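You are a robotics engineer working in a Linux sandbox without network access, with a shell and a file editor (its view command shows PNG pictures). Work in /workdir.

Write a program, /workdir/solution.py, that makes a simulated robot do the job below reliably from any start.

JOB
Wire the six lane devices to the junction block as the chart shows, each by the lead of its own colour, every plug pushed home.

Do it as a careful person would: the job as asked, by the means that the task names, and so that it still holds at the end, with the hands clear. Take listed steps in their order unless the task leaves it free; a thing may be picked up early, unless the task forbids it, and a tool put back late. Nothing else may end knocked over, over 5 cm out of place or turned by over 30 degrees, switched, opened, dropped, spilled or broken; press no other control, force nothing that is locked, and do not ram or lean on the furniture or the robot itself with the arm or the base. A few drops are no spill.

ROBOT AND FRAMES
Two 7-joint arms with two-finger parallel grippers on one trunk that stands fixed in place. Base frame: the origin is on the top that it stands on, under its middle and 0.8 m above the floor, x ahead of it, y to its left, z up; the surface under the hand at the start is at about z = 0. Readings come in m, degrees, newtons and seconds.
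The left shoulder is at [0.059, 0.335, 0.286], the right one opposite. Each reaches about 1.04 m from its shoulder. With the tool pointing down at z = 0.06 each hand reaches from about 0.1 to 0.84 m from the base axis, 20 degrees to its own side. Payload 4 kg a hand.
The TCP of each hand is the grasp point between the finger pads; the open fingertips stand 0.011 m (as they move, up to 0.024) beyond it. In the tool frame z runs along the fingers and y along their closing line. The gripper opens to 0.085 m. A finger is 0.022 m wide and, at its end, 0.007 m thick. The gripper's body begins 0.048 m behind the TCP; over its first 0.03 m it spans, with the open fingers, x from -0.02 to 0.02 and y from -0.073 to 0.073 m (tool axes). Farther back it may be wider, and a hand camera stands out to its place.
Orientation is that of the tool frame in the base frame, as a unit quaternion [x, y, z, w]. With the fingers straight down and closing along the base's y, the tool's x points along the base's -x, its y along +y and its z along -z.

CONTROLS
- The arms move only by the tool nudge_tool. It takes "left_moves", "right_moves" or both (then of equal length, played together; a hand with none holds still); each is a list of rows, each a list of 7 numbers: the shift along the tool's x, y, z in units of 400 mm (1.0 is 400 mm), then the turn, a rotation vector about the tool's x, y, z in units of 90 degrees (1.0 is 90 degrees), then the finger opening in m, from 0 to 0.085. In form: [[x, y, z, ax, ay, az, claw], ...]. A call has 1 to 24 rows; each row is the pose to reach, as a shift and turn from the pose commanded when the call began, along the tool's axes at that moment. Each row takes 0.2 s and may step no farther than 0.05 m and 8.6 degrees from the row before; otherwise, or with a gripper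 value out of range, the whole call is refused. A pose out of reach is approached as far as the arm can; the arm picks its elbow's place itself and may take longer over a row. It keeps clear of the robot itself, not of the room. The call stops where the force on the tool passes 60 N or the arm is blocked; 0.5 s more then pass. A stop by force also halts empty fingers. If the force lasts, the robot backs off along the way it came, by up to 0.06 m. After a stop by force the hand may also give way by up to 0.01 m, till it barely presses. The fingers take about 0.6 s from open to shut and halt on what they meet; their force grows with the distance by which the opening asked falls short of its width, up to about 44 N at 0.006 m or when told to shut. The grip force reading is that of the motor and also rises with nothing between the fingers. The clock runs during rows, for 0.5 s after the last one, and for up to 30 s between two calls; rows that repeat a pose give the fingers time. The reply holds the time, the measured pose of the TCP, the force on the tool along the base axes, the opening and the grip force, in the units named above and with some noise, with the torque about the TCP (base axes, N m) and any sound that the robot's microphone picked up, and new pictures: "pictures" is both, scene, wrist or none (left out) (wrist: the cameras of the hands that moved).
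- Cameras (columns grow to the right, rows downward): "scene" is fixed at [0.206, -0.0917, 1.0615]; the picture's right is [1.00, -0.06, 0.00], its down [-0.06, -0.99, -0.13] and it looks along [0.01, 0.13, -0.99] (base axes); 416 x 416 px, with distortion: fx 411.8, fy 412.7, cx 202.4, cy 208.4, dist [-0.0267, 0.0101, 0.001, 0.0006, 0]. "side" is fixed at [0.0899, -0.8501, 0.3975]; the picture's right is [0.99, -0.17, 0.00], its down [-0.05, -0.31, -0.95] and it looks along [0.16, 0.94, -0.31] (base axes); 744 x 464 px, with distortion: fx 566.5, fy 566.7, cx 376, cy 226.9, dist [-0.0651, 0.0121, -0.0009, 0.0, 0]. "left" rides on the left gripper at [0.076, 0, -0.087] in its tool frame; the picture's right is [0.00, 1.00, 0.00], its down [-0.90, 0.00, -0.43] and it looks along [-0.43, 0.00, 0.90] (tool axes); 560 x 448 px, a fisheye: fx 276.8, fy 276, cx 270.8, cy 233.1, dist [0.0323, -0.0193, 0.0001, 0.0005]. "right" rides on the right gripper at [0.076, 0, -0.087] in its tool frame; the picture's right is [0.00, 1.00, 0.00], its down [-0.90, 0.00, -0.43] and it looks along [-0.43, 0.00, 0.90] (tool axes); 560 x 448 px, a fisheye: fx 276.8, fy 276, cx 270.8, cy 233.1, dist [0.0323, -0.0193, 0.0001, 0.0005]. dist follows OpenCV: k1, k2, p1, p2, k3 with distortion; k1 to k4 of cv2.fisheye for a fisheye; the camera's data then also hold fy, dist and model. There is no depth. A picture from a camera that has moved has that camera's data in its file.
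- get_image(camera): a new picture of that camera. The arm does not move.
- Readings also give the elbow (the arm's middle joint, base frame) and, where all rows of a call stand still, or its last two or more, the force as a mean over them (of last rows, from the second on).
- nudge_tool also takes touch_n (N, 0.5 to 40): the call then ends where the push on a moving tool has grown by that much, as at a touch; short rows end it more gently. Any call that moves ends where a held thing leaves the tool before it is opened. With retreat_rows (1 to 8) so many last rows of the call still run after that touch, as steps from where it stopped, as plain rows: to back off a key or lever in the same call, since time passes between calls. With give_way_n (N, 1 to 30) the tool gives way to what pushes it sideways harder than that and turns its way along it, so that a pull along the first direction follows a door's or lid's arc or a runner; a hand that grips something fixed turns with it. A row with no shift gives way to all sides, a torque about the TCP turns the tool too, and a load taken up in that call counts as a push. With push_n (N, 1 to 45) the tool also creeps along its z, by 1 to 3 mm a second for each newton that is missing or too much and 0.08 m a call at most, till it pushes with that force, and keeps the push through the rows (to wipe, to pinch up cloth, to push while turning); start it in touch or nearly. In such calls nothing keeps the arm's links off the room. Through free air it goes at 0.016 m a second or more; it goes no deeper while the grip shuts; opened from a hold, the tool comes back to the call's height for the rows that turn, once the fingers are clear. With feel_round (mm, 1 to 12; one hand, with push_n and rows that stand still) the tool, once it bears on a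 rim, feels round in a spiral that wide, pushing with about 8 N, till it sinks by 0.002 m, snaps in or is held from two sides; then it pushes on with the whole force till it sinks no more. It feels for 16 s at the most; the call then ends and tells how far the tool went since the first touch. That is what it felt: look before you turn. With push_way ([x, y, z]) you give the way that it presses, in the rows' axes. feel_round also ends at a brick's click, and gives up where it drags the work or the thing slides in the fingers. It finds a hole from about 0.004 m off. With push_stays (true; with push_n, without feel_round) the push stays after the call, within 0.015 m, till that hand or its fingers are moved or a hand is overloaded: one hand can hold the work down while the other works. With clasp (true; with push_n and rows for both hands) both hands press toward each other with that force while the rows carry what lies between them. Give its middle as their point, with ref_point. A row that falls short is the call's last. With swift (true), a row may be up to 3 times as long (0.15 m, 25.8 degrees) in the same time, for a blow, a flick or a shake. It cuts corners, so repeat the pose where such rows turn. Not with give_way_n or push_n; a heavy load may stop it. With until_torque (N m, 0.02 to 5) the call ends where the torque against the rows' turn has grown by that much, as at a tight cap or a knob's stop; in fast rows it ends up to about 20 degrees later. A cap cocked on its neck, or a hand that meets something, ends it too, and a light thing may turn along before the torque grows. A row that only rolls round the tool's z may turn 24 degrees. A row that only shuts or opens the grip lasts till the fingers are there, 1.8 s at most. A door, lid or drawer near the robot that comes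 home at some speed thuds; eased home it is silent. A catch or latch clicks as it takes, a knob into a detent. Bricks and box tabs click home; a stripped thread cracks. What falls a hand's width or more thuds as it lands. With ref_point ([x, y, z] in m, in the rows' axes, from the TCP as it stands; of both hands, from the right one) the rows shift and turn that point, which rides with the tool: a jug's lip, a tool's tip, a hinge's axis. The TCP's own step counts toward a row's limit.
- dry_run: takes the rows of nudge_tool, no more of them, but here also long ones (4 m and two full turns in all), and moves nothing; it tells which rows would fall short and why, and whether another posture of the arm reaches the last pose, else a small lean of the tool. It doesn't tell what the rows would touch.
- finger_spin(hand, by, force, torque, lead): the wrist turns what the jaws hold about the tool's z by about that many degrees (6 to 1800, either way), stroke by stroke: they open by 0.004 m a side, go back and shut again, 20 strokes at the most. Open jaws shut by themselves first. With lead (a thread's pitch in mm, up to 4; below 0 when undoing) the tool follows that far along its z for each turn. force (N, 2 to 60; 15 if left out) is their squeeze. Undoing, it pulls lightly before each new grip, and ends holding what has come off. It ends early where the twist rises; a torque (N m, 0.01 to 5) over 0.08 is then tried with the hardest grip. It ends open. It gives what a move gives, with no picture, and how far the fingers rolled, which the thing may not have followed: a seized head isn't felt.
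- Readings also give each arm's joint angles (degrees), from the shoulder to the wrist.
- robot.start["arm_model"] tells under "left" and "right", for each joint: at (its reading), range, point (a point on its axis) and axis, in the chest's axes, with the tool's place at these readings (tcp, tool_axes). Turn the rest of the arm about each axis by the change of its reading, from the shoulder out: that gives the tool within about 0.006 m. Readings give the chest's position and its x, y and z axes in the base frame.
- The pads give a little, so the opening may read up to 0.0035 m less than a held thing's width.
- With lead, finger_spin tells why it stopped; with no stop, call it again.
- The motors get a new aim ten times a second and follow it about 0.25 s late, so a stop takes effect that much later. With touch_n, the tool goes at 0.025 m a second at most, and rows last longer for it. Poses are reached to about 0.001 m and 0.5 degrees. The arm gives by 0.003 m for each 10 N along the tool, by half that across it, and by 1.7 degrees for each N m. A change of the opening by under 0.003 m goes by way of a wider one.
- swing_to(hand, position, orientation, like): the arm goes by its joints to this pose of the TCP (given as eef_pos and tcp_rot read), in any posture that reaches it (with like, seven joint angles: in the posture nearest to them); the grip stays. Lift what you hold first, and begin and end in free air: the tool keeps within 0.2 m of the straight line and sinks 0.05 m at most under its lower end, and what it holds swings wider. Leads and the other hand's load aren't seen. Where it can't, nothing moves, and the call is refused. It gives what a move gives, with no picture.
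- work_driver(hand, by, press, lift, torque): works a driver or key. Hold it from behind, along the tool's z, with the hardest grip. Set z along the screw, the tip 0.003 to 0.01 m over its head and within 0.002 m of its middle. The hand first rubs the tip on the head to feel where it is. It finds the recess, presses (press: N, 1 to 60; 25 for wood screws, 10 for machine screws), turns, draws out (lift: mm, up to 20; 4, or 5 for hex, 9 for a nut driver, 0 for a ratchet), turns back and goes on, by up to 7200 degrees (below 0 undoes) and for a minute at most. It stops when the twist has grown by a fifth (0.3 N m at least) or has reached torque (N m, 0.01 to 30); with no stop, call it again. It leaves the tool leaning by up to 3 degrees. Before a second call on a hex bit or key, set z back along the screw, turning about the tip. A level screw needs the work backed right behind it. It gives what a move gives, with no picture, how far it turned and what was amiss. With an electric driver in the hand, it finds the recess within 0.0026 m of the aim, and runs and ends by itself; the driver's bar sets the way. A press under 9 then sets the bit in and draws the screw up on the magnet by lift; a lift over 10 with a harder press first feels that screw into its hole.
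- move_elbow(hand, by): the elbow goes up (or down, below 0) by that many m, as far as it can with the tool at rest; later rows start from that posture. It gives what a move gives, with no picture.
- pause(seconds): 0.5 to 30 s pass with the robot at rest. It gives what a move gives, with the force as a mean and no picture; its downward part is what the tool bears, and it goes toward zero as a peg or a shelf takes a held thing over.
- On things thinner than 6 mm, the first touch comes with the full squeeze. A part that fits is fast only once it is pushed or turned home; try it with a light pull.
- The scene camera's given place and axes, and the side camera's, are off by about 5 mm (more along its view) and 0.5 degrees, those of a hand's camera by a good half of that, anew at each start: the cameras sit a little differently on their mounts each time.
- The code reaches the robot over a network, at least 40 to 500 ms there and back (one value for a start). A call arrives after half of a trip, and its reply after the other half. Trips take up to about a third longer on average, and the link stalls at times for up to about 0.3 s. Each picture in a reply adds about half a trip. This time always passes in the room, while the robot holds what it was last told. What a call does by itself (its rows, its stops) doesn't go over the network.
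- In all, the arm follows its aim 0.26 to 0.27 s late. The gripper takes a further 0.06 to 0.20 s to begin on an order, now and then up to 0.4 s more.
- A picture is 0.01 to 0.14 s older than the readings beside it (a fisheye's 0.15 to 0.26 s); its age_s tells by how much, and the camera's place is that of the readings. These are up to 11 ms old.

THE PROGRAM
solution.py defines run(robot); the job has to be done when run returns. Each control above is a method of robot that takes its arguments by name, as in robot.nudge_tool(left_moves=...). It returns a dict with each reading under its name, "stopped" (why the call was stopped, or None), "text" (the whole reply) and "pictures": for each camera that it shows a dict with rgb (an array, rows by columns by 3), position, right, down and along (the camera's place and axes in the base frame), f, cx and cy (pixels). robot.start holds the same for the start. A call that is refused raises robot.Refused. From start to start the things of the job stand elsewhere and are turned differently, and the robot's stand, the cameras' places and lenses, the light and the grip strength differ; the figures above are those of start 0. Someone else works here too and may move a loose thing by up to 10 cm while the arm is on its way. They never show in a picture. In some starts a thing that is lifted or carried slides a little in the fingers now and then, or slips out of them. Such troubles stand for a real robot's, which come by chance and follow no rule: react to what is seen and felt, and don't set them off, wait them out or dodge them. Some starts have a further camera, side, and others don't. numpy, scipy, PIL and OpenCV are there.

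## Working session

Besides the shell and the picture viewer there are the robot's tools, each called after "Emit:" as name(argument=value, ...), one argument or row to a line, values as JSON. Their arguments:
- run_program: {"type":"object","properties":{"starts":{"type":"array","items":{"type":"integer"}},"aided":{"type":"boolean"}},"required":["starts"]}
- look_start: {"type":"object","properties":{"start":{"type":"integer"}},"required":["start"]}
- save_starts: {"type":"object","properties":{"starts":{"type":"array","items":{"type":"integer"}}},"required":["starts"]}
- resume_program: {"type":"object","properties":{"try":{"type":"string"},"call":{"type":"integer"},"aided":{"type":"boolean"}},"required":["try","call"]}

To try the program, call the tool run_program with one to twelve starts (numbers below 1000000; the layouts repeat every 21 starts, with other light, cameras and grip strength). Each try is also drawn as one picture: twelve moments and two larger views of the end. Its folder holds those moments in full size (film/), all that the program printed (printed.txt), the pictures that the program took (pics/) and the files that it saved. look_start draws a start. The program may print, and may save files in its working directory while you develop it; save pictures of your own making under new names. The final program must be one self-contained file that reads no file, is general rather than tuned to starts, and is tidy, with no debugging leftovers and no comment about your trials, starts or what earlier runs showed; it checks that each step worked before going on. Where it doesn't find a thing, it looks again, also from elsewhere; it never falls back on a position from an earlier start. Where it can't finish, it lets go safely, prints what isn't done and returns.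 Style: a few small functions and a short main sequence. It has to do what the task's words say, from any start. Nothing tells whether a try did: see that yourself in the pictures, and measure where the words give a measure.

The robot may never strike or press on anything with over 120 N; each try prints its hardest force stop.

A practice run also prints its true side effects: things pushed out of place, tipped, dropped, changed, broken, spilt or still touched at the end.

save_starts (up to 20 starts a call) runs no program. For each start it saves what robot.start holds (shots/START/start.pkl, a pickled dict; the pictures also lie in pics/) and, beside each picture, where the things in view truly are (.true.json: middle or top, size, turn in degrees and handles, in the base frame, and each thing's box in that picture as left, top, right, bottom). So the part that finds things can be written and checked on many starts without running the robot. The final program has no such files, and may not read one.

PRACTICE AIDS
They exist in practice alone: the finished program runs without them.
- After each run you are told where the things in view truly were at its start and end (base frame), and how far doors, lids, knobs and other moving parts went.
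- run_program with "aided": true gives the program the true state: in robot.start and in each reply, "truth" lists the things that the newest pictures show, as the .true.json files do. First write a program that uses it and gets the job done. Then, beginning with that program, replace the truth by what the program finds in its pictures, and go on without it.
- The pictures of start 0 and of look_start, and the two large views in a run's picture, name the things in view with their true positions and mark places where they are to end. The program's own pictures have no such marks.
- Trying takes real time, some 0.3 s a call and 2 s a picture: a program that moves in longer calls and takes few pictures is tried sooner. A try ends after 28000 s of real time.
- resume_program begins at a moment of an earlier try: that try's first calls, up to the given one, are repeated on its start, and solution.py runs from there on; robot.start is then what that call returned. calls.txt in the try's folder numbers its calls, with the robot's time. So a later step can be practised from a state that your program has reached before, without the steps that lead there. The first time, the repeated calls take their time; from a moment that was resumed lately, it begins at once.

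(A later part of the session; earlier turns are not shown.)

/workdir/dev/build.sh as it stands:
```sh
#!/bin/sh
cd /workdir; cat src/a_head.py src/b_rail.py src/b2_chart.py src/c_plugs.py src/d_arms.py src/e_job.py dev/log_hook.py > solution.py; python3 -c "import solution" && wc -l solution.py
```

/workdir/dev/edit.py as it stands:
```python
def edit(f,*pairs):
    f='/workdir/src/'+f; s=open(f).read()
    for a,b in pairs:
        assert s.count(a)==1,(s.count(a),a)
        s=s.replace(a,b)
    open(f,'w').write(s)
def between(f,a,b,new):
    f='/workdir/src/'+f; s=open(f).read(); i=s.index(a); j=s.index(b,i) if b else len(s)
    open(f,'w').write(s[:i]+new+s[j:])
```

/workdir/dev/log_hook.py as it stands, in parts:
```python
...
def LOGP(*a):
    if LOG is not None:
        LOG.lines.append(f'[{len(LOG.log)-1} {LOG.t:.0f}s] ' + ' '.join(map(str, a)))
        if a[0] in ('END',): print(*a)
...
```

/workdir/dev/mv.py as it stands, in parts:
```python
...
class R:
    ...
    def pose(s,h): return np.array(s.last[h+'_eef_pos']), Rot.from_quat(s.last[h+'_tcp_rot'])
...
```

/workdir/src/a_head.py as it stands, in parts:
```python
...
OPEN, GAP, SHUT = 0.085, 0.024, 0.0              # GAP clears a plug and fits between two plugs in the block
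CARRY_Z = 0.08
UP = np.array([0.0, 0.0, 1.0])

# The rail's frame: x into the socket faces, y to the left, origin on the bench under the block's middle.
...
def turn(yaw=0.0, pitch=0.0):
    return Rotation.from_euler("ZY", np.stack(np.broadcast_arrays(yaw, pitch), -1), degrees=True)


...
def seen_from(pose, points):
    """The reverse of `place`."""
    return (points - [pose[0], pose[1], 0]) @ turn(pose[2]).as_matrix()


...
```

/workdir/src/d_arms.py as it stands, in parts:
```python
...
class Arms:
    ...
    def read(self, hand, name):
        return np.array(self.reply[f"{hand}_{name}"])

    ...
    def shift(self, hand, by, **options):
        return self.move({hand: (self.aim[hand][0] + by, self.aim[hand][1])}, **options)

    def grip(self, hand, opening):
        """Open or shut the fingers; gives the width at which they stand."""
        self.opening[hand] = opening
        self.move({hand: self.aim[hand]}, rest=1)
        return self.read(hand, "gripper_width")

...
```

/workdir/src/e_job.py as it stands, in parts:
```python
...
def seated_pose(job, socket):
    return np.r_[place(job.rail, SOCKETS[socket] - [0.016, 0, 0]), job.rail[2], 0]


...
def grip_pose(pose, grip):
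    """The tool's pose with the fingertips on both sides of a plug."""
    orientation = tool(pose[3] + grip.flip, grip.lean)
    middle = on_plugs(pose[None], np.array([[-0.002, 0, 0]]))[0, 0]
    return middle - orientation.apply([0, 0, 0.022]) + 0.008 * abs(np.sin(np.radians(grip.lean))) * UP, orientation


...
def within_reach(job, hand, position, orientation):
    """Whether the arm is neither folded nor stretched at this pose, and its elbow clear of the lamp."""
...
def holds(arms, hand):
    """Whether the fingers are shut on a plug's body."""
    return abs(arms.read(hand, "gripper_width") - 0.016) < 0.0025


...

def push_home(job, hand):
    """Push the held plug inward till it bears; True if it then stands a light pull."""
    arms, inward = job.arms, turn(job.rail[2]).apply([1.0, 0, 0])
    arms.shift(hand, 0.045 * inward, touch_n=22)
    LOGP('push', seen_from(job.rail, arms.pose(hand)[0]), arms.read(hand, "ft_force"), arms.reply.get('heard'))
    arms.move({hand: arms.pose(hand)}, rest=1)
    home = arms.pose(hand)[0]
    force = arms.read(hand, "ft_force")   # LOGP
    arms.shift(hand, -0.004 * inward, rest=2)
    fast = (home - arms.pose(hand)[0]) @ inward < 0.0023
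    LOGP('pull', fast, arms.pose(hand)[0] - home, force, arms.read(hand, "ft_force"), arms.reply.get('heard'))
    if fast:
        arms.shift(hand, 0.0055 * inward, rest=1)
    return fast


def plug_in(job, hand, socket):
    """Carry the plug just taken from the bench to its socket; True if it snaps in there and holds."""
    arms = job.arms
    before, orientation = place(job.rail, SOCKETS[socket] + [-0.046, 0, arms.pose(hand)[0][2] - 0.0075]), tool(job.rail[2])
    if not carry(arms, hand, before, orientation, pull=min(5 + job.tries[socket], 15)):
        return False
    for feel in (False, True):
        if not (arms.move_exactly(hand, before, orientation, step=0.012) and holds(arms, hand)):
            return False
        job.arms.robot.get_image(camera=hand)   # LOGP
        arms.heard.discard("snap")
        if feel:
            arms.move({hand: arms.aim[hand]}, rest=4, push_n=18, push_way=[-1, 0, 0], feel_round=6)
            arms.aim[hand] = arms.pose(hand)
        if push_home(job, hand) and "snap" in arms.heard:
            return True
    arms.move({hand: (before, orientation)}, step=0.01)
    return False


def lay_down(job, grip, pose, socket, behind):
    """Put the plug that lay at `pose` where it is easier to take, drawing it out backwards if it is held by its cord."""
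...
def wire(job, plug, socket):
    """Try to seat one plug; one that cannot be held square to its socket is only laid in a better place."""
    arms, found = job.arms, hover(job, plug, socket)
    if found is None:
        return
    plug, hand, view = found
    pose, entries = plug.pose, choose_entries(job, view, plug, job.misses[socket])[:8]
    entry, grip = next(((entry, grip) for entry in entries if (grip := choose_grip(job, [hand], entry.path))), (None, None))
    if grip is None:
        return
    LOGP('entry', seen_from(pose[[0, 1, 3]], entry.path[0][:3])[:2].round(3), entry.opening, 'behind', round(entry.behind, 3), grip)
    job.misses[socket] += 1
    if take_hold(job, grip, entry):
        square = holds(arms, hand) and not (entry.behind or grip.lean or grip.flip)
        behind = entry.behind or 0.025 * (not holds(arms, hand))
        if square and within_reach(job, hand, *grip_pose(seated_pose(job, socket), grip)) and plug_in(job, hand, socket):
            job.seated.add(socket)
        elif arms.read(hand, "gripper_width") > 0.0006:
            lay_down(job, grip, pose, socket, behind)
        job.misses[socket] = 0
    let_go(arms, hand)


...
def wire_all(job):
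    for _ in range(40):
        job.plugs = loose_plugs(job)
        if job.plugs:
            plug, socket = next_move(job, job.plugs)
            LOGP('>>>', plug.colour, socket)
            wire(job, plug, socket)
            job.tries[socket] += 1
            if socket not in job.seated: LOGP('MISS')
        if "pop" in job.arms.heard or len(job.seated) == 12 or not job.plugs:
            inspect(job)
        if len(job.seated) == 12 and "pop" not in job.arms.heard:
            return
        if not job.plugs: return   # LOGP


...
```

View /tmp/m1.png

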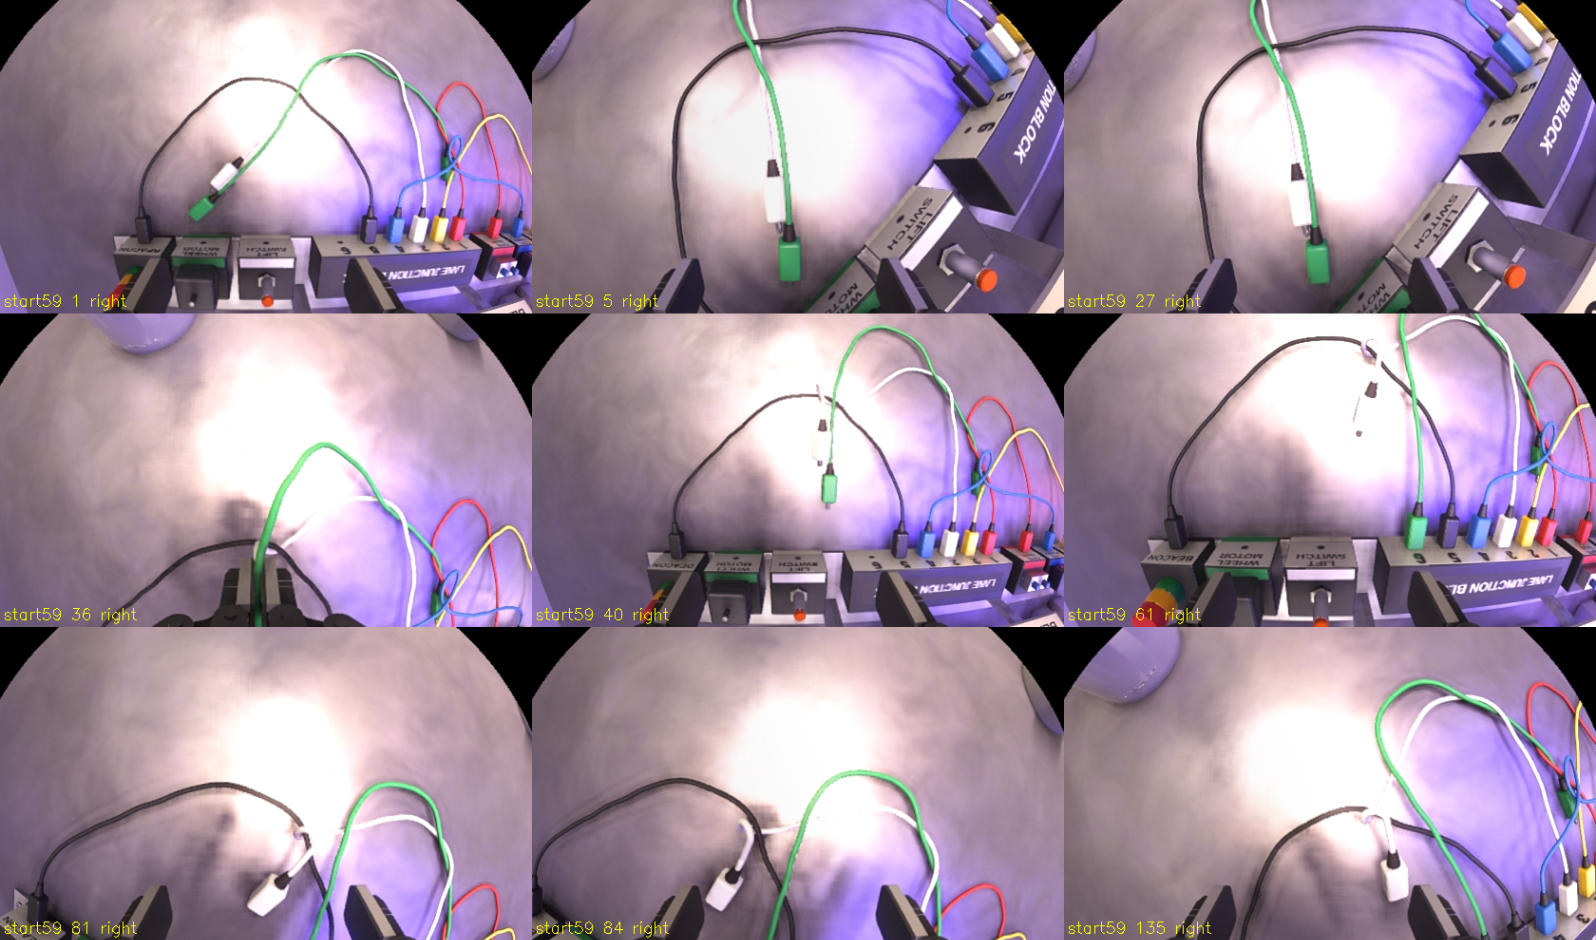

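```bash
cd /workdir && python3 - <<'E'
import sys; sys.path.insert(0,'dev')
from edit import *
between('e_job.py','def push_home(','def plug_in(','''def press(arms, hand, way, newtons):
    """Use the arm's give to bear on a held plug with about this force; gives how far along `way` the hand stands."""
    arms.shift(hand, (newtons + arms.read(hand, "ft_force") @ way) / STIFFNESS * way, rest=2)
    return arms.pose(hand)[0] @ way


def push_home(job, hand):
    """Push the held plug inward till it bears; True if it then stands a light pull."""
    arms, inward = job.arms, turn(job.rail[2]).apply([1.0, 0, 0])
    arms.shift(hand, 0.045 * inward, touch_n=22)
    LOGP('push', seen_from(job.rail, arms.pose(hand)[0]), arms.read(hand, "ft_force"), arms.reply.get('heard'))
    home = press(arms, hand, inward, 6)
    force = arms.read(hand, "ft_force")   # LOGP
    fast = home - press(arms, hand, inward, -6) < 0.0026
    LOGP('pull', fast, round(1000 * (home - arms.pose(hand)[0] @ inward), 1), force, arms.read(hand, "ft_force"), arms.reply.get('heard'))
    if fast:
        press(arms, hand, inward, 10)
        LOGP('pull True again', round(1000 * (home - arms.pose(hand)[0] @ inward), 1), arms.read(hand, "ft_force"))
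        press(arms, hand, inward, 0)
        LOGP('pull True rest', round(1000 * (home - arms.pose(hand)[0] @ inward), 1), arms.read(hand, "ft_force"))
    arms.aim[hand] = arms.pose(hand)
    return fast


''')
edit('a_head.py',("CARRY_Z = 0.08\n","CARRY_Z = 0.08\nSTIFFNESS = 1600                                 # N/m, of the arm across the tool\n"))
edit('e_job.py',('''        square = holds(arms, hand) and not (entry.behind or grip.lean or grip.flip)
        behind = entry.behind or 0.025 * (not holds(arms, hand))
        if square and within_reach(job, hand, *grip_pose(seated_pose(job, socket), grip)) and plug_in(job, hand, socket):
            job.seated.add(socket)
        elif arms.read(hand, "gripper_width") > 0.0006:
            lay_down(job, grip, pose, socket, behind)
        job.misses[socket] = 0
''','''        behind = entry.behind or 0.025 * (not holds(arms, hand))
        if behind or grip.lean or grip.flip or not within_reach(job, hand, *grip_pose(seated_pose(job, socket), grip)):
            job.misses[socket] = 0
        elif plug_in(job, hand, socket):
            job.seated.add(socket)
        if socket not in job.seated and arms.read(hand, "gripper_width") > 0.0006:
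            lay_down(job, grip, pose, socket, behind)
'''),("        if not job.plugs: return   # LOGP\n","        if not job.plugs or max(job.tries.values()) > 7: return   # LOGP\n"))
E
sh dev/build.sh
```

```text
987 solution.py
```

Emit:
run_program(
  starts=[80,63,64,66,67,68,69,70,71,72,73,74],
)

```text
start 80: the program ran to its end; ended at 627 s after 301 calls; force stops 0; side effects: none; picture: runs/016_start80/film.png
truly, at the start (base frame, m): yellow lead middle [0.239, 0.089, 0.003]; yellow plug middle [0.355, 0.144, 0.008], turned -83.0 degrees; yellow plug middle [0.365, 0.064, 0.008], turned -83.0 degrees; blue lead middle [0.22, 0.21, 0.003]; blue plug middle [0.32, 0.291, 0.008], turned -69.0 degrees; blue plug middle [0.349, 0.216, 0.008], turned -69.0 degrees; red lead middle [0.276, -0.035, 0.003]; red plug middle [0.397, 0.01, 0.008], turned -87.0 degrees; red plug middle [0.399, -0.07, 0.008], turned -87.0 degrees; white lead middle [0.268, -0.257, 0.003]; white plug middle [0.393, -0.231, 0.008], turned -96.0 degrees; white plug middle [0.385, -0.311, 0.008], turned -96.0 degrees; green lead middle [0.211, -0.098, 0.004]; green plug middle [0.332, -0.053, 0.008], turned -88.0 degrees; green plug middle [0.333, -0.133, 0.008], turned -89.0 degrees; black lead middle [0.208, -0.301, 0.004]
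truly, at the end (base frame, m): yellow lead middle [0.328, 0.085, 0.015]; yellow plug middle [0.433, 0.219, 0.03], turned -88.0 degrees; yellow plug middle [0.432, -0.038, 0.03], turned -92.0 degrees; blue lead middle [0.362, 0.018, 0.023]; blue plug middle [0.433, 0.15, 0.03], turned -89.0 degrees; blue plug middle [0.433, -0.107, 0.031], turned -90.0 degrees; red lead middle [0.312, 0.037, 0.013]; red plug middle [0.432, 0.08, 0.03], turned -90.0 degrees; red plug middle [0.433, -0.005, 0.03], turned -90.0 degrees; white lead middle [0.331, -0.19, 0.015]; white plug middle [0.433, -0.073, 0.03], turned -89.0 degrees; white plug middle [0.433, -0.26, 0.03], turned -90.0 degrees; green lead middle [0.318, -0.242, 0.018]; green plug middle [0.433, -0.175, 0.03], turned -90.0 degrees; green plug middle [0.433, -0.33, 0.03], turned -91.0 degrees; black lead middle [0.331, -0.264, 0.016]
END 12 14
All six leads are wired as the chart shows.
real time 917 cpu 115

start 63: the program ran to its end; ended at 968 s after 406 calls; force stops 0; side effects: none; picture: runs/016_start63/film.png
truly, at the start (base frame, m): yellow lead middle [0.143, 0.175, 0.003]; yellow plug middle [0.271, 0.19, 0.008], turned -101.0 degrees; yellow plug middle [0.255, 0.112, 0.008], turned -101.0 degrees; blue lead middle [0.227, 0.327, 0.003]; blue plug middle [0.355, 0.316, 0.008], turned -113.0 degrees; blue plug middle [0.323, 0.242, 0.008], turned -113.0 degrees; red lead middle [0.223, 0.1, 0.004]; red plug middle [0.35, 0.078, 0.008], turned -118.0 degrees; red plug middle [0.312, 0.008, 0.008], turned -118.0 degrees; white lead middle [0.143, -0.22, 0.004]; white plug middle [0.276, -0.192, 0.008], turned -97.0 degrees; white plug middle [0.251, -0.285, 0.008], turned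 -96.0 degrees; green lead middle [0.166, -0.119, 0.003]; green plug middle [0.275, -0.052, 0.008], turned -76.0 degrees; green plug middle [0.295, -0.13, 0.008], turned -75.0 degrees; black lead middle [0.224, -0.294, 0.003]
truly, at the end (base frame, m): yellow lead middle [0.278, 0.141, 0.014]; yellow plug middle [0.383, 0.27, 0.03], turned -90.0 degrees; yellow plug middle [0.382, 0.012, 0.03], turned -93.0 degrees; blue lead middle [0.277, 0.071, 0.017]; blue plug middle [0.383, 0.199, 0.03], turned -88.0 degrees; blue plug middle [0.383, -0.056, 0.03], turned -92.0 degrees; red lead middle [0.262, 0.089, 0.013]; red plug middle [0.383, 0.13, 0.03], turned -90.0 degrees; red plug middle [0.383, 0.045, 0.03], turned -91.0 degrees; white lead middle [0.297, -0.153, 0.019]; white plug middle [0.383, -0.023, 0.029], turned -90.0 degrees; white plug middle [0.382, -0.211, 0.029], turned -88.0 degrees; green lead middle [0.269, -0.189, 0.012]; green plug middle [0.383, -0.126, 0.03], turned -89.0 degrees; green plug middle [0.383, -0.28, 0.03], turned -90.0 degrees; black lead middle [0.289, -0.203, 0.013]
END 12 17
All six leads are wired as the chart shows.
real time 1256 cpu 152

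start 64: the program ran to its end; ended at 908 s after 453 calls; force stops 0; side effects: none; picture: runs/016_start64/film.png
truly, at the start (base frame, m): yellow lead middle [0.23, 0.188, 0.003]; yellow plug middle [0.348, 0.238, 0.008], turned -85.0 degrees; yellow plug middle [0.355, 0.158, 0.008], turned -85.0 degrees; blue lead middle [0.28, 0.338, 0.003]; blue plug middle [0.405, 0.366, 0.008], turned -96.0 degrees; blue plug middle [0.397, 0.286, 0.008], turned -96.0 degrees; red lead middle [0.209, 0.077, 0.003]; red plug middle [0.335, 0.102, 0.008], turned -97.0 degrees; red plug middle [0.325, 0.023, 0.008], turned -97.0 degrees; white lead middle [0.2, -0.216, 0.003]; white plug middle [0.307, -0.145, 0.008], turned -74.0 degrees; white plug middle [0.328, -0.222, 0.008], turned -74.0 degrees; green lead middle [0.286, -0.082, 0.003]; green plug middle [0.408, -0.04, 0.008], turned -89.0 degrees; green plug middle [0.409, -0.12, 0.008], turned -89.0 degrees; black lead middle [0.243, -0.407, 0.003]
truly, at the end (base frame, m): yellow lead middle [0.338, 0.182, 0.014]; yellow plug middle [0.433, 0.32, 0.03], turned -89.0 degrees; yellow plug middle [0.433, 0.061, 0.03], turned -91.0 degrees; blue lead middle [0.328, 0.128, 0.017]; blue plug middle [0.433, 0.25, 0.03], turned -90.0 degrees; blue plug middle [0.432, -0.006, 0.03], turned -92.0 degrees; red lead middle [0.312, 0.137, 0.012]; red plug middle [0.433, 0.18, 0.03], turned -90.0 degrees; red plug middle [0.433, 0.095, 0.03], turned -90.0 degrees; white lead middle [0.354, -0.112, 0.019]; white plug middle [0.433, 0.027, 0.03], turned -90.0 degrees; white plug middle [0.432, -0.16, 0.03], turned -90.0 degrees; green lead middle [0.319, -0.136, 0.015]; green plug middle [0.433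, -0.076, 0.03], turned -89.0 degrees; green plug middle [0.433, -0.23, 0.03], turned -91.0 degrees; black lead middle [0.328, -0.171, 0.018]
END 12 22
All six leads are wired as the chart shows.
real time 1225 cpu 133

start 66: the program ran to its end; ended at 894 s after 455 calls; force stops 0; side effects: none; picture: runs/016_start66/film.png
truly, at the start (base frame, m): yellow lead middle [0.166, 0.122, 0.003]; yellow plug middle [0.281, 0.179, 0.008], turned -82.0 degrees; yellow plug middle [0.292, 0.099, 0.008], turned -82.0 degrees; blue lead middle [0.207, 0.362, 0.003]; blue plug middle [0.335, 0.35, 0.008], turned -113.0 degrees; blue plug middle [0.303, 0.277, 0.008], turned -113.0 degrees; red lead middle [0.198, 0.009, 0.003]; red plug middle [0.315, 0.062, 0.008], turned -84.0 degrees; red plug middle [0.324, -0.018, 0.008], turned -84.0 degrees; white lead middle [0.22, -0.259, 0.004]; white plug middle [0.332, -0.184, 0.008], turned -75.0 degrees; white plug middle [0.342, -0.266, 0.009], turned -70.0 degrees; green lead middle [0.199, -0.093, 0.003]; green plug middle [0.324, -0.061, 0.008], turned -94.0 degrees; green plug middle [0.318, -0.141, 0.008], turned -94.0 degrees; black lead middle [0.221, -0.286, 0.005]
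truly, at the end (base frame, m): yellow lead middle [0.288, 0.136, 0.035]; yellow plug middle [0.382, 0.269, 0.03], turned -105.0 degrees; yellow plug middle [0.383, 0.011, 0.03], turned -89.0 degrees; blue lead middle [0.313, 0.067, 0.022]; blue plug middle [0.383, 0.199, 0.03], turned -89.0 degrees; blue plug middle [0.383, -0.056, 0.03], turned -92.0 degrees; red lead middle [0.316, 0.027, 0.014]; red plug middle [0.383, 0.13, 0.03], turned -89.0 degrees; red plug middle [0.382, 0.046, 0.031], turned -10.0 degrees; white lead middle [0.272, -0.138, 0.014]; white plug middle [0.383, -0.023, 0.03], turned -90.0 degrees; white plug middle [0.383, -0.21, 0.029], turned -90.0 degrees; green lead middle [0.269, -0.182, 0.014]; green plug middle [0.383, -0.125, 0.03], turned -90.0 degrees; green plug middle [0.383, -0.28, 0.03], turned -90.0 degrees; black lead middle [0.278, -0.219, 0.018]
END 12 21
All six leads are wired as the chart shows.
real time 1297 cpu 158

start 67: the program ran to its end; ended at 572 s after 264 calls; force stops 0; side effects: none; picture: runs/016_start67/film.png
truly, at the start (base frame, m): yellow lead middle [0.246, 0.123, 0.004]; yellow plug middle [0.35, 0.198, 0.008], turned -72.0 degrees; yellow plug middle [0.374, 0.122, 0.008], turned -74.0 degrees; blue lead middle [0.259, 0.298, 0.003]; blue plug middle [0.38, 0.34, 0.008], turned -89.0 degrees; blue plug middle [0.382, 0.26, 0.008], turned -89.0 degrees; red lead middle [0.32, 0.076, 0.003]; red plug middle [0.448, 0.079, 0.008], turned -107.0 degrees; red plug middle [0.425, 0.002, 0.008], turned -107.0 degrees; white lead middle [0.305, -0.124, 0.003]; white plug middle [0.442, -0.112, 0.008], turned -96.0 degrees; white plug middle [0.407, -0.181, 0.008], turned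 -98.0 degrees; green lead middle [0.307, -0.098, 0.004]; green plug middle [0.43, -0.062, 0.008], turned -91.0 degrees; green plug middle [0.429, -0.141, 0.008], turned -92.0 degrees; black lead middle [0.304, -0.362, 0.003]
truly, at the end (base frame, m): yellow lead middle [0.381, 0.129, 0.017]; yellow plug middle [0.483, 0.27, 0.03], turned -90.0 degrees; yellow plug middle [0.483, 0.011, 0.03], turned -90.0 degrees; blue lead middle [0.415, 0.062, 0.026]; blue plug middle [0.483, 0.199, 0.03], turned -89.0 degrees; blue plug middle [0.483, -0.057, 0.03], turned -90.0 degrees; red lead middle [0.362, 0.091, 0.012]; red plug middle [0.483, 0.129, 0.03], turned -89.0 degrees; red plug middle [0.483, 0.045, 0.03], turned -91.0 degrees; white lead middle [0.368, -0.116, 0.013]; white plug middle [0.483, -0.024, 0.03], turned -89.0 degrees; white plug middle [0.483, -0.21, 0.03], turned -90.0 degrees; green lead middle [0.365, -0.204, 0.013]; green plug middle [0.483, -0.125, 0.03], turned -90.0 degrees; green plug middle [0.482, -0.28, 0.03], turned -90.0 degrees; black lead middle [0.378, -0.22, 0.018]
END 12 12
All six leads are wired as the chart shows.
real time 714 cpu 84

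start 68: the program ran to its end; ended at 628 s after 299 calls; force stops 0; side effects: none; picture: runs/016_start68/film.png
truly, at the start (base frame, m): yellow lead middle [0.171, 0.057, 0.003]; yellow plug middle [0.299, 0.043, 0.008], turned -114.0 degrees; yellow plug middle [0.266, -0.03, 0.008], turned -114.0 degrees; blue lead middle [0.196, 0.189, 0.003]; blue plug middle [0.304, 0.258, 0.008], turned -75.0 degrees; blue plug middle [0.324, 0.181, 0.008], turned -75.0 degrees; red lead middle [0.278, 0.007, 0.007]; red plug middle [0.391, 0.058, 0.008], turned -81.0 degrees; red plug middle [0.403, -0.021, 0.008], turned -81.0 degrees; white lead middle [0.122, -0.188, 0.003]; white plug middle [0.245, -0.151, 0.008], turned -91.0 degrees; white plug middle [0.244, -0.231, 0.008], turned -91.0 degrees; green lead middle [0.272, -0.146, 0.003]; green plug middle [0.399, -0.099, 0.008], turned -99.0 degrees; green plug middle [0.387, -0.178, 0.008], turned -99.0 degrees; black lead middle [0.278, -0.302, 0.003]
truly, at the end (base frame, m): yellow lead middle [0.337, 0.08, 0.015]; yellow plug middle [0.433, 0.22, 0.03], turned -89.0 degrees; yellow plug middle [0.433, -0.039, 0.03], turned -91.0 degrees; blue lead middle [0.329, 0.028, 0.014]; blue plug middle [0.433, 0.15, 0.029], turned -90.0 degrees; blue plug middle [0.433, -0.107, 0.03], turned -91.0 degrees; red lead middle [0.315, 0.049, 0.012]; red plug middle [0.433, 0.08, 0.029], turned -90.0 degrees; red plug middle [0.433, -0.005, 0.029], turned -90.0 degrees; white lead middle [0.318, -0.166, 0.013]; white plug middle [0.433, -0.073, 0.03], turned -90.0 degrees; white plug middle [0.432, -0.26, 0.03], turned -90.0 degrees; green lead middle [0.316, -0.267, 0.014]; green plug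 middle [0.432, -0.175, 0.03], turned -89.0 degrees; green plug middle [0.433, -0.33, 0.03], turned -90.0 degrees; black lead middle [0.329, -0.272, 0.015]
END 12 14
All six leads are wired as the chart shows.
real time 844 cpu 93

start 69: the program ran to its end; ended at 532 s after 266 calls; force stops 0; side effects: none; picture: runs/016_start69/film.png
truly, at the start (base frame, m): yellow lead middle [0.142, 0.041, 0.003]; yellow plug middle [0.253, 0.105, 0.008], turned -78.0 degrees; yellow plug middle [0.27, 0.026, 0.008], turned -78.0 degrees; blue lead middle [0.263, 0.196, 0.003]; blue plug middle [0.348, 0.292, 0.008], turned -60.0 degrees; blue plug middle [0.388, 0.222, 0.008], turned -60.0 degrees; red lead middle [0.195, -0.062, 0.003]; red plug middle [0.318, -0.03, 0.008], turned -93.0 degrees; red plug middle [0.315, -0.11, 0.008], turned -94.0 degrees; white lead middle [0.231, -0.228, 0.003]; white plug middle [0.355, -0.195, 0.008], turned -93.0 degrees; white plug middle [0.351, -0.275, 0.008], turned -93.0 degrees; green lead middle [0.226, -0.098, 0.004]; green plug middle [0.352, -0.068, 0.008], turned -95.0 degrees; green plug middle [0.345, -0.148, 0.008], turned -95.0 degrees; black lead middle [0.256, -0.374, 0.003]
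truly, at the end (base frame, m): yellow lead middle [0.336, 0.129, 0.013]; yellow plug middle [0.433, 0.27, 0.03], turned -89.0 degrees; yellow plug middle [0.433, 0.011, 0.03], turned -92.0 degrees; blue lead middle [0.329, 0.079, 0.016]; blue plug middle [0.433, 0.2, 0.029], turned -90.0 degrees; blue plug middle [0.433, -0.057, 0.03], turned -90.0 degrees; red lead middle [0.34, 0.031, 0.015]; red plug middle [0.433, 0.13, 0.03], turned -90.0 degrees; red plug middle [0.433, 0.045, 0.03], turned -89.0 degrees; white lead middle [0.318, -0.117, 0.012]; white plug middle [0.433, -0.023, 0.03], turned -91.0 degrees; white plug middle [0.433, -0.21, 0.03], turned -90.0 degrees; green lead middle [0.351, -0.145, 0.017]; green plug middle [0.432, -0.126, 0.03], turned -89.0 degrees; green plug middle [0.432, -0.28, 0.03], turned -91.0 degrees; black lead middle [0.328, -0.222, 0.015]
END 12 12
All six leads are wired as the chart shows.
real time 726 cpu 83

start 70: the program ran to its end; ended at 533 s after 267 calls; force stops 0; side effects: none; picture: runs/016_start70/film.png
truly, at the start (base frame, m): yellow lead middle [0.173, 0.166, 0.003]; yellow plug middle [0.288, 0.222, 0.008], turned -82.0 degrees; yellow plug middle [0.3, 0.143, 0.008], turned -82.0 degrees; blue lead middle [0.272, 0.28, 0.003]; blue plug middle [0.364, 0.37, 0.008], turned -64.0 degrees; blue plug middle [0.399, 0.298, 0.008], turned -64.0 degrees; red lead middle [0.194, -0.01, 0.004]; red plug middle [0.315, 0.034, 0.008], turned -87.0 degrees; red plug middle [0.318, -0.046, 0.008], turned -89.0 degrees; white lead middle [0.248, -0.209, 0.003]; white plug middle [0.355, -0.137, 0.008], turned -74.0 degrees; white plug middle [0.377, -0.214, 0.008], turned -74.0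 degrees; green lead middle [0.266, -0.069, 0.003]; green plug middle [0.377, -0.005, 0.008], turned -81.0 degrees; green plug middle [0.393, -0.083, 0.008], turned -80.0 degrees; black lead middle [0.209, -0.336, 0.003]
truly, at the end (base frame, m): yellow lead middle [0.329, 0.19, 0.013]; yellow plug middle [0.433, 0.32, 0.03], turned -90.0 degrees; yellow plug middle [0.433, 0.061, 0.03], turned -92.0 degrees; blue lead middle [0.329, 0.122, 0.015]; blue plug middle [0.433, 0.25, 0.03], turned -90.0 degrees; blue plug middle [0.433, -0.007, 0.03], turned -90.0 degrees; red lead middle [0.312, 0.137, 0.013]; red plug middle [0.433, 0.18, 0.03], turned -90.0 degrees; red plug middle [0.433, 0.095, 0.03], turned -90.0 degrees; white lead middle [0.318, -0.068, 0.014]; white plug middle [0.433, 0.027, 0.03], turned -90.0 degrees; white plug middle [0.432, -0.16, 0.029], turned -90.0 degrees; green lead middle [0.315, -0.151, 0.012]; green plug middle [0.433, -0.075, 0.03], turned -90.0 degrees; green plug middle [0.433, -0.23, 0.03], turned -90.0 degrees; black lead middle [0.328, -0.17, 0.017]
END 12 12
All six leads are wired as the chart shows.
real time 748 cpu 83

start 71: the program ran to its end; ended at 544 s after 276 calls; force stops 0; side effects: none; picture: runs/016_start71/film.png
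truly, at the start (base frame, m): yellow lead middle [0.176, 0.02, 0.003]; yellow plug middle [0.302, 0.05, 0.008], turned -95.0 degrees; yellow plug middle [0.294, -0.029, 0.008], turned -95.0 degrees; blue lead middle [0.106, 0.107, 0.003]; blue plug middle [0.204, 0.187, 0.008], turned -66.0 degrees; blue plug middle [0.235, 0.113, 0.008], turned -72.0 degrees; red lead middle [0.206, -0.026, 0.004]; red plug middle [0.328, 0.012, 0.008], turned -90.0 degrees; red plug middle [0.328, -0.068, 0.008], turned -90.0 degrees; white lead middle [0.099, -0.141, 0.003]; white plug middle [0.227, -0.155, 0.008], turned -114.0 degrees; white plug middle [0.194, -0.228, 0.008], turned -114.0 degrees; green lead middle [0.208, -0.247, 0.003]; green plug middle [0.311, -0.171, 0.008], turned -72.0 degrees; green plug middle [0.337, -0.247, 0.008], turned -72.0 degrees; black lead middle [0.229, -0.473, 0.003]
truly, at the end (base frame, m): yellow lead middle [0.282, 0.078, 0.016]; yellow plug middle [0.383, 0.22, 0.03], turned -90.0 degrees; yellow plug middle [0.383, -0.039, 0.03], turned -91.0 degrees; blue lead middle [0.28, 0.033, 0.019]; blue plug middle [0.383, 0.15, 0.03], turned -90.0 degrees; blue plug middle [0.383, -0.107, 0.03], turned -91.0 degrees; red lead middle [0.262, 0.042, 0.012]; red plug middle [0.383, 0.08, 0.03], turned -90.0 degrees; red plug middle [0.383, -0.005, 0.03], turned -91.0 degrees; white lead middle [0.268, -0.166, 0.014]; white plug middle [0.383, -0.073, 0.03], turned -90.0 degrees; white plug middle [0.383, -0.26, 0.03], turned -90.0 degrees; green lead middle [0.265, -0.253, 0.012]; green plug middle [0.382, -0.175, 0.03], turned -90.0 degrees; green plug middle [0.382, -0.33, 0.03], turned -90.0 degrees; black lead middle [0.278, -0.27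, 0.017]
END 12 13
All six leads are wired as the chart shows.
real time 717 cpu 86

start 72: the program ran to its end; ended at 547 s after 267 calls; force stops 0; side effects: none; picture: runs/016_start72/film.png
truly, at the start (base frame, m): yellow lead middle [0.203, 0.157, 0.006]; yellow plug middle [0.326, 0.194, 0.009], turned -86.0 degrees; yellow plug middle [0.323, 0.116, 0.008], turned -95.0 degrees; blue lead middle [0.258, 0.22, 0.005]; blue plug middle [0.334, 0.324, 0.008], turned -53.0 degrees; blue plug middle [0.38, 0.259, 0.008], turned -57.0 degrees; red lead middle [0.27, 0.148, 0.003]; red plug middle [0.4, 0.136, 0.008], turned -112.0 degrees; red plug middle [0.366, 0.064, 0.008], turned -113.0 degrees; white lead middle [0.19, -0.235, 0.003]; white plug middle [0.311, -0.193, 0.008], turned -89.0 degrees; white plug middle [0.313, -0.273, 0.008], turned -89.0 degrees; green lead middle [0.22, 0.002, 0.003]; green plug middle [0.348, 0.007, 0.008], turned -106.0 degrees; green plug middle [0.326, -0.07, 0.008], turned -106.0 degrees; black lead middle [0.229, -0.345, 0.003]
truly, at the end (base frame, m): yellow lead middle [0.329, 0.138, 0.016]; yellow plug middle [0.433, 0.27, 0.03], turned -90.0 degrees; yellow plug middle [0.433, 0.011, 0.03], turned -90.0 degrees; blue lead middle [0.328, 0.071, 0.017]; blue plug middle [0.433, 0.2, 0.03], turned -90.0 degrees; blue plug middle [0.433, -0.057, 0.03], turned -91.0 degrees; red lead middle [0.313, 0.096, 0.012]; red plug middle [0.433, 0.13, 0.03], turned -90.0 degrees; red plug middle [0.433, 0.045, 0.03], turned -90.0 degrees; white lead middle [0.318, -0.118, 0.012]; white plug middle [0.432, -0.024, 0.03], turned -87.0 degrees; white plug middle [0.433, -0.21, 0.03], turned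 -90.0 degrees; green lead middle [0.315, -0.208, 0.013]; green plug middle [0.433, -0.125, 0.03], turned -90.0 degrees; green plug middle [0.433, -0.28, 0.03], turned -90.0 degrees; black lead middle [0.329, -0.22, 0.017]
END 12 12
All six leads are wired as the chart shows.
real time 730 cpu 81

start 73: the program ran to its end; ended at 574 s after 267 calls; force stops 0; side effects: none; picture: runs/016_start73/film.png
truly, at the start (base frame, m): yellow lead middle [0.229, 0.122, 0.004]; yellow plug middle [0.358, 0.126, 0.008], turned -104.0 degrees; yellow plug middle [0.334, 0.051, 0.008], turned -107.0 degrees; blue lead middle [0.308, 0.135, 0.003]; blue plug middle [0.41, 0.206, 0.008], turned -81.0 degrees; blue plug middle [0.441, 0.129, 0.008], turned -73.0 degrees; red lead middle [0.326, -0.018, 0.003]; red plug middle [0.448, 0.021, 0.008], turned -90.0 degrees; red plug middle [0.448, -0.059, 0.008], turned -90.0 degrees; white lead middle [0.291, -0.29, 0.003]; white plug middle [0.409, -0.239, 0.008], turned -85.0 degrees; white plug middle [0.416, -0.319, 0.008], turned -85.0 degrees; green lead middle [0.266, -0.15, 0.003]; green plug middle [0.389, -0.114, 0.008], turned -92.0 degrees; green plug middle [0.387, -0.194, 0.008], turned -92.0 degrees; black lead middle [0.273, -0.452, 0.003]
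truly, at the end (base frame, m): yellow lead middle [0.381, 0.084, 0.015]; yellow plug middle [0.483, 0.22, 0.03], turned -90.0 degrees; yellow plug middle [0.483, -0.039, 0.03], turned -90.0 degrees; blue lead middle [0.382, 0.039, 0.017]; blue plug middle [0.482, 0.149, 0.03], turned -88.0 degrees; blue plug middle [0.483, -0.107, 0.03], turned -91.0 degrees; red lead middle [0.376, 0.064, 0.012]; red plug middle [0.483, 0.08, 0.03], turned -90.0 degrees; red plug middle [0.483, -0.005, 0.03], turned -91.0 degrees; white lead middle [0.372, -0.184, 0.015]; white plug middle [0.483, -0.073, 0.03], turned -90.0 degrees; white plug middle [0.483, -0.26, 0.03], turned -89.0 degrees; green lead middle [0.37, -0.232, 0.014]; green plug middle [0.483, -0.176, 0.03], turned -89.0 degrees; green plug middle [0.482, -0.33, 0.03], turned -90.0 degrees; black lead middle [0.378, -0.27, 0.018]
END 12 12
All six leads are wired as the chart shows.
real time 762 cpu 84

start 74: the program ran to its end; ended at 948 s after 413 calls; force stops 0; side effects: none; picture: runs/016_start74/film.png
truly, at the start (base frame, m): yellow lead middle [0.31, 0.158, 0.003]; yellow plug middle [0.443, 0.182, 0.008], turned -112.0 degrees; yellow plug middle [0.413, 0.108, 0.008], turned -112.0 degrees; blue lead middle [0.229, 0.224, 0.003]; blue plug middle [0.336, 0.296, 0.008], turned -74.0 degrees; blue plug middle [0.358, 0.219, 0.008], turned -74.0 degrees; red lead middle [0.26, 0.021, 0.003]; red plug middle [0.382, 0.064, 0.008], turned -88.0 degrees; red plug middle [0.383, -0.015, 0.008], turned -88.0 degrees; white lead middle [0.287, -0.218, 0.003]; white plug middle [0.41, -0.183, 0.008], turned -92.0 degrees; white plug middle [0.407, -0.263, 0.008], turned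 -92.0 degrees; green lead middle [0.332, -0.075, 0.003]; green plug middle [0.457, -0.036, 0.008], turned -91.0 degrees; green plug middle [0.452, -0.115, 0.008], turned -90.0 degrees; black lead middle [0.306, -0.349, 0.003]
truly, at the end (base frame, m): yellow lead middle [0.385, 0.126, 0.016]; yellow plug middle [0.483, 0.27, 0.03], turned -90.0 degrees; yellow plug middle [0.483, 0.011, 0.03], turned -91.0 degrees; blue lead middle [0.378, 0.077, 0.015]; blue plug middle [0.483, 0.2, 0.03], turned -90.0 degrees; blue plug middle [0.482, -0.055, 0.03], turned -94.0 degrees; red lead middle [0.362, 0.086, 0.014]; red plug middle [0.483, 0.13, 0.03], turned -90.0 degrees; red plug middle [0.483, 0.045, 0.03], turned -90.0 degrees; white lead middle [0.368, -0.117, 0.013]; white plug middle [0.483, -0.023, 0.03], turned -90.0 degrees; white plug middle [0.483, -0.21, 0.03], turned -90.0 degrees; green lead middle [0.365, -0.201, 0.013]; green plug middle [0.482, -0.126, 0.031], turned -89.0 degrees; green plug middle [0.483, -0.28, 0.03], turned -90.0 degrees; black lead middle [0.378, -0.22, 0.018]
END 11 19
Not done: the black lead(s).
real time 1045 cpu 152
```

```bash
cd /workdir; sh dev/tr.sh 016_start74 016_start64 016_start63 016_start66 016_start80 | cut -c1-520
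```

```text
== 016_start74
53 >>> green 8 | 58 entry [-0.012 -0.   ] 0.024 
120 >>> red 3 | 125 entry [ 0.036 -0.   ] 0.024 
249 >>> blue 1 | 274 STOP (right hand): touch | 276 FELT 7 False
280 >>> black 7 | 293 entry [-0.028  0.   ] 0.024  | 296 STOP (right hand): touch | 297 pick [-0.0045  0.001  -0.0011] 0.0152 [-1.  -2.4  0.8] | 298 STOP (right hand): touch | 298 lay down [ 0.4168 -0.0799  0.031 ] 0.0 | 299 STOP (right hand): touch | 300 STOP (right hand): touch | 302 MISS
304 >>> black 7 | 308 hover [] [-0.0028 -0.0087 10.2834] [0.57] | 311 hover [] [-0.0021 -0.0046  0.5818] [0.45] | 318 grip Grip(hand='left', lean=-12, flip=0) (dry 3) | 321 hover [] [0.0022 0.0002 7.2775] [0.35] | 321 MISS
324 >>> black 7 | 328 hover [] [-0.0012 -0.0015 -5.5315] [0.59] | 331 hover [] [-0.0006 -0.007  -0.9939] [0.57] | 334 hover [] [-0.0034  0.002  -6.4832] [0.6] | 337 hover [] [-0.0018 -0.0018 -7.294 ] [0.51] | 337 MISS
339 >>> black 7 | 351 hover [] [ 0.0004  0.0012 12.5391] [0.43] | 354 MISS
355 >>> black 7 | 364 hover [] [ 0.0013 -0.0036  8.0352] [0.5] | 367 hover [] [ 0.0067 -0.0042 -4.5161] [0.45] | 370 MISS
372 >>> black 7 | 384 grip Grip(hand='left', lean=-24, flip=0) (dry 7) | 387 hover [] [-0.0035  0.0042  8.1223] [0.44] | 391 hover [] [-0.0007 -0.0016  5.6481] [0.43] (dry 1) | 395 hover [] [-0.001   0.0019  5.5442] [0.49] (dry 1) | 395 MISS
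398 >>> black 7 | 402 hover [] [-0.0022 -0.0013 12.2864] [0.63] | 403 entry [-0.069 -0.008] 0.024 behind 0.07  | 406 pick [ 0.0004 -0.0011  0.0014] 0.0016 [ 0.4 -0.6  0.3] | 406 lay down [ 0.3468 -0.0959  0.031 ] 0.07 | 407 STOP (right hand): touch | 411 MISS | 413 END 11 19 | 
== 016_start64
93 >>> white 5 | 98 entry [-0.032  0.   ] 0.024 
136 >>> green 10 | 141 entry [-0.008 -0.   ] 0.024  | 147 STOP (right hand): touch | 147 lay down [ 0.3671 -0.1504  0.031 ] 0.0 | 152 MISS
153 >>> green 10 | 158 entry [0.043 0.021] 0.0  | 161 STOP (right hand): touch | 164 pick [ 0.0022  0.0001 -0.0001] 0.0 [-0.7 -0.2  0.3] | 166 MISS
188 >>> green 10 | 193 entry [-0.064  0.   ] 0.024 behind 0.064  | 196 STOP (right hand): touch | 197 pick [0.0003 0.0005 0.0012] 0.0031 [-1.1  1.   3.7] | 197 lay down [ 0.2597 -0.1985  0.0322] 0.064 | 198 STOP (right hand): touch | 202 MISS
203 >>> green 10 | 207 hover [] [-0.0009 -0.0006 -4.3347] [0.68] | 208 entry [-0.016  0.   ] 0.024  | 224 HEARD pop | 231 FELT 9 False
232 >>> white 9 | 237 entry [-0.032 -0.   ] 0.024  | 240 STOP (right hand): touch | 241 pick [-0.0054  0.0032  0.0011] 0.0164 [-0.9 -0.3  0.4] | 243 STOP (right hand): touch | 243 lay down [ 0.3671 -0.1344  0.031 ] 0.0 | 248 MISS
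249 >>> white 9 | 254 entry [-0.036 -0.008] 0.024 behind 0.04  | 256 STOP (right hand): touch | 256 down [-0.0001  0.0003  0.0168] [-0.8  0.2  1.9] | 258 MISS
259 >>> white 9 | 264 entry [-0.028 -0.   ] 0.024  | 268 pick [-0.0007 -0.0003 -0.001 ] 0.0026 [ 0.7 -0.6  0.3] | 268 lay down [ 0.3021 -0.1344  0.031 ] 0.025 | 275 MISS
298 >>> blue 1 | 303 entry [-0.048 -0.   ] 0.024  | 306 STOP (left hand): touch | 308 STOP (left hand): touch | 308 lay down [0.3668 0.3616 0.031 ] 0.0 | 309 STOP (left hand): touch | 312 STOP (left hand): touch | 314 MISS
315 >>> blue 1 | 320 entry [-0.056  0.   ] 0.024  | 326 STOP (left hand): touch | 326 lay down [0.3668 0.3616 0.031 ] 0.0 | 327 HEARD pop | 329 STOP (left hand): touch | 331 MISS | 339 FELT 0 False
340 >>> yellow 0 | 345 entry [ 0.028 -0.   ] 0.024 
362 >>> blue 1 | 367 entry [0.043 0.028] 0.0 
428 >>> white 9 | 433 entry [-0.012  0.   ] 0.024  | 453 END 12 22 | 
== 016_start63
50 >>> white 9 | 52 grip Grip(hand='right', lean=-12, flip=0) | 55 entry [0. 0.] 0.024 Grip(hand='right', lean=-12, flip=0) | 59 lay down [ 0.3232 -0.408   0.0322] 0.0 | 62 STOP (right hand): touch | 64 MISS
109 >>> black 11 | 114 entry [-0.004 -0.   ] 0.024 
150 >>> white 9 | 155 entry [ 0.043 -0.014] 0.0 
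176 >>> yellow 4 | 181 entry [ 0.036 -0.   ] 0.024 
200 >>> green 8 | 205 entry [-0.024 -0.   ] 0.024  | 211 STOP (right hand): touch | 211 lay down [ 0.318 -0.088  0.031] 0.0 | 216 MISS
217 >>> green 8 | 222 entry [0.052 0.021] 0.0  | 225 STOP (right hand): touch | 227 STOP (right hand): touch | 230 MISS
231 >>> green 8 | 235 hover [] [ -0.0005  -0.0037 -17.4025] [0.75] | 238 hover [] [ -0.0003  -0.0034 -16.7332] [0.7] | 245 entry [-0.116 -0.013] 0.024 behind 0.118  | 248 STOP (right hand): touch | 248 down [-0.0006  0.0002  0.0043] [-0.3  0.   2.7] | 249 pick [ 0.0003 -0.0001  0.0049] 0.0001 [ 0.6 -0.8  0.4] | 251 MISS
252 >>> green 8 | 257 entry [-0.028 -0.   ] 0.024  | 266 push [-0.0194 -0.0851  0.0511] [-2.2  1.4  1.7] None | 274 push [-0.0167 -0.085   0.0537] [-1.8  0.8 -0.7] None | 279 lay down [ 0.3181 -0.136   0.031 ] 0.0 | 284 MISS
308 >>> blue 1 | 313 entry [-0.008 -0.   ] 0.024 
330 >>> yellow 0 | 335 entry [0.043 0.014] 0.0 
357 >>> green 8 | 361 hover [] [ 0.001  -0.001  -3.1393] [0.66] | 362 entry [0.052 0.014] 0.0  | 386 push [-0.0196  0.0169  0.0527] [-0.9 -2.8 -0.2] None | 392 FELT 5 True | 398 push [-0.0183 -0.0512  0.0523] [ 0.2 -0.1  0.6] None | 404 FELT 7 True | 406 END 12 17 | 
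== 016_start66
133 >>> green 8 | 138 entry [ 0.012 -0.   ] 0.024 
237 >>> blue 6 | 241 hover [] [ 0.0017  0.0014 -6.2909] [0.74] | 242 entry [0.043 0.028] 0.0  | 248 STOP (left hand): touch | 251 MISS
253 >>> blue 6 | 257 hover [] [ 0.0002 -0.0015 10.0904] [0.27] | 260 hover [] [ -0.0006  -0.0027 -21.2221] [0.32] | 263 hover [] [  0.0036   0.0029 -27.5005] [0.41] | 266 hover [] [-0.0009  0.0046 11.4198] [0.27] | 266 MISS
269 >>> blue 6 | 273 hover [] [ 0.0011  0.0065 -2.8958] [0.66] | 276 hover [] [-0.0021  0.0026 -8.0095] [0.58] | 279 hover [] [ 0.0021  0.0081 -4.8068] [0.67] | 282 hover [] [ 0.0009  0.0062 -3.5631] [0.68] | 282 MISS
285 >>> blue 6 | 289 hover [] [ 0.0009  0.0065 -5.0944] [0.74] | 300 hover [] [-0.0006 -0.0011  3.6367] [0.75] | 301 entry [-0.012  0.   ] 0.024  | 308 STOP (left hand): touch | 308 lay down [0.3175 0.1524 0.031 ] 0.0 | 313 MISS
314 >>> blue 6 | 318 hover [] [ 0.0018 -0.0014 -0.919 ] [0.65] | 319 entry [-0.016  0.   ] 0.024  | 326 HEARD pop | 331 push [-0.045  -0.0192  0.0514] [-0.7  0.4  0.2] None | 333 pull False 4.6 [-5.3  0.9  0.9] [ 0.   0.7 -0.9] None | 350 FELT 0 False
351 >>> yellow 0 | 356 entry [-0.016 -0.   ] 0.024  | 360 STOP (left hand): touch | 362 STOP (left hand): touch | 362 lay down [0.2694 0.1365 0.031 ] 0.0 | 363 STOP (left hand): touch | 366 MISS
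367 >>> yellow 0 | 372 entry [-0.012  0.   ] 0.024  | 375 STOP (left hand): touch | 377 STOP (left hand): touch | 377 lay down [0.2694 0.1285 0.031 ] 0.0 | 378 STOP (left hand): touch | 381 MISS
382 >>> yellow 0 | 387 entry [-0.028  0.   ] 0.024  | 393 HEARD pop | 411 FELT 3 False
412 >>> red 3 | 417 entry [-0.028 -0.   ] 0.024  | 422 pick [-0.0019  0.0007  0.0001] 0.0226 [-0.8 -1.2  2.6] | 422 lay down [0.2445 0.1525 0.031 ] 0.025 | 429 MISS
430 >>> red 3 | 435 entry [ 0.043 -0.021] 0.0  | 455 END 12 21 | 
== 016_start80
196 >>> green 10 | 201 entry [-0.036  0.   ] 0.024 
218 >>> green 8 | 222 hover [] [-0.0001  0.0028  4.0318] [0.7] | 223 entry [-0.089 -0.035] 0.024 behind 0.1  | 227 pick [0.0007 0.0007 0.0011] 0.003 [-0.6  0.3  0.3] | 227 lay down [ 0.2671 -0.0818  0.031 ] 0.1 | 234 MISS
236 >>> green 8 | 241 entry [-0.048 -0.   ] 0.024  | 245 pick [ 0.0003 -0.0002 -0.0003] 0.0069 [ 0.4  0.  -0.2] | 245 lay down [ 0.3181 -0.0579  0.031 ] 0.025 | 252 MISS
275 >>> blue 6 | 280 entry [0.043 0.007] 0.0  | 301 END 12 14 | 
```

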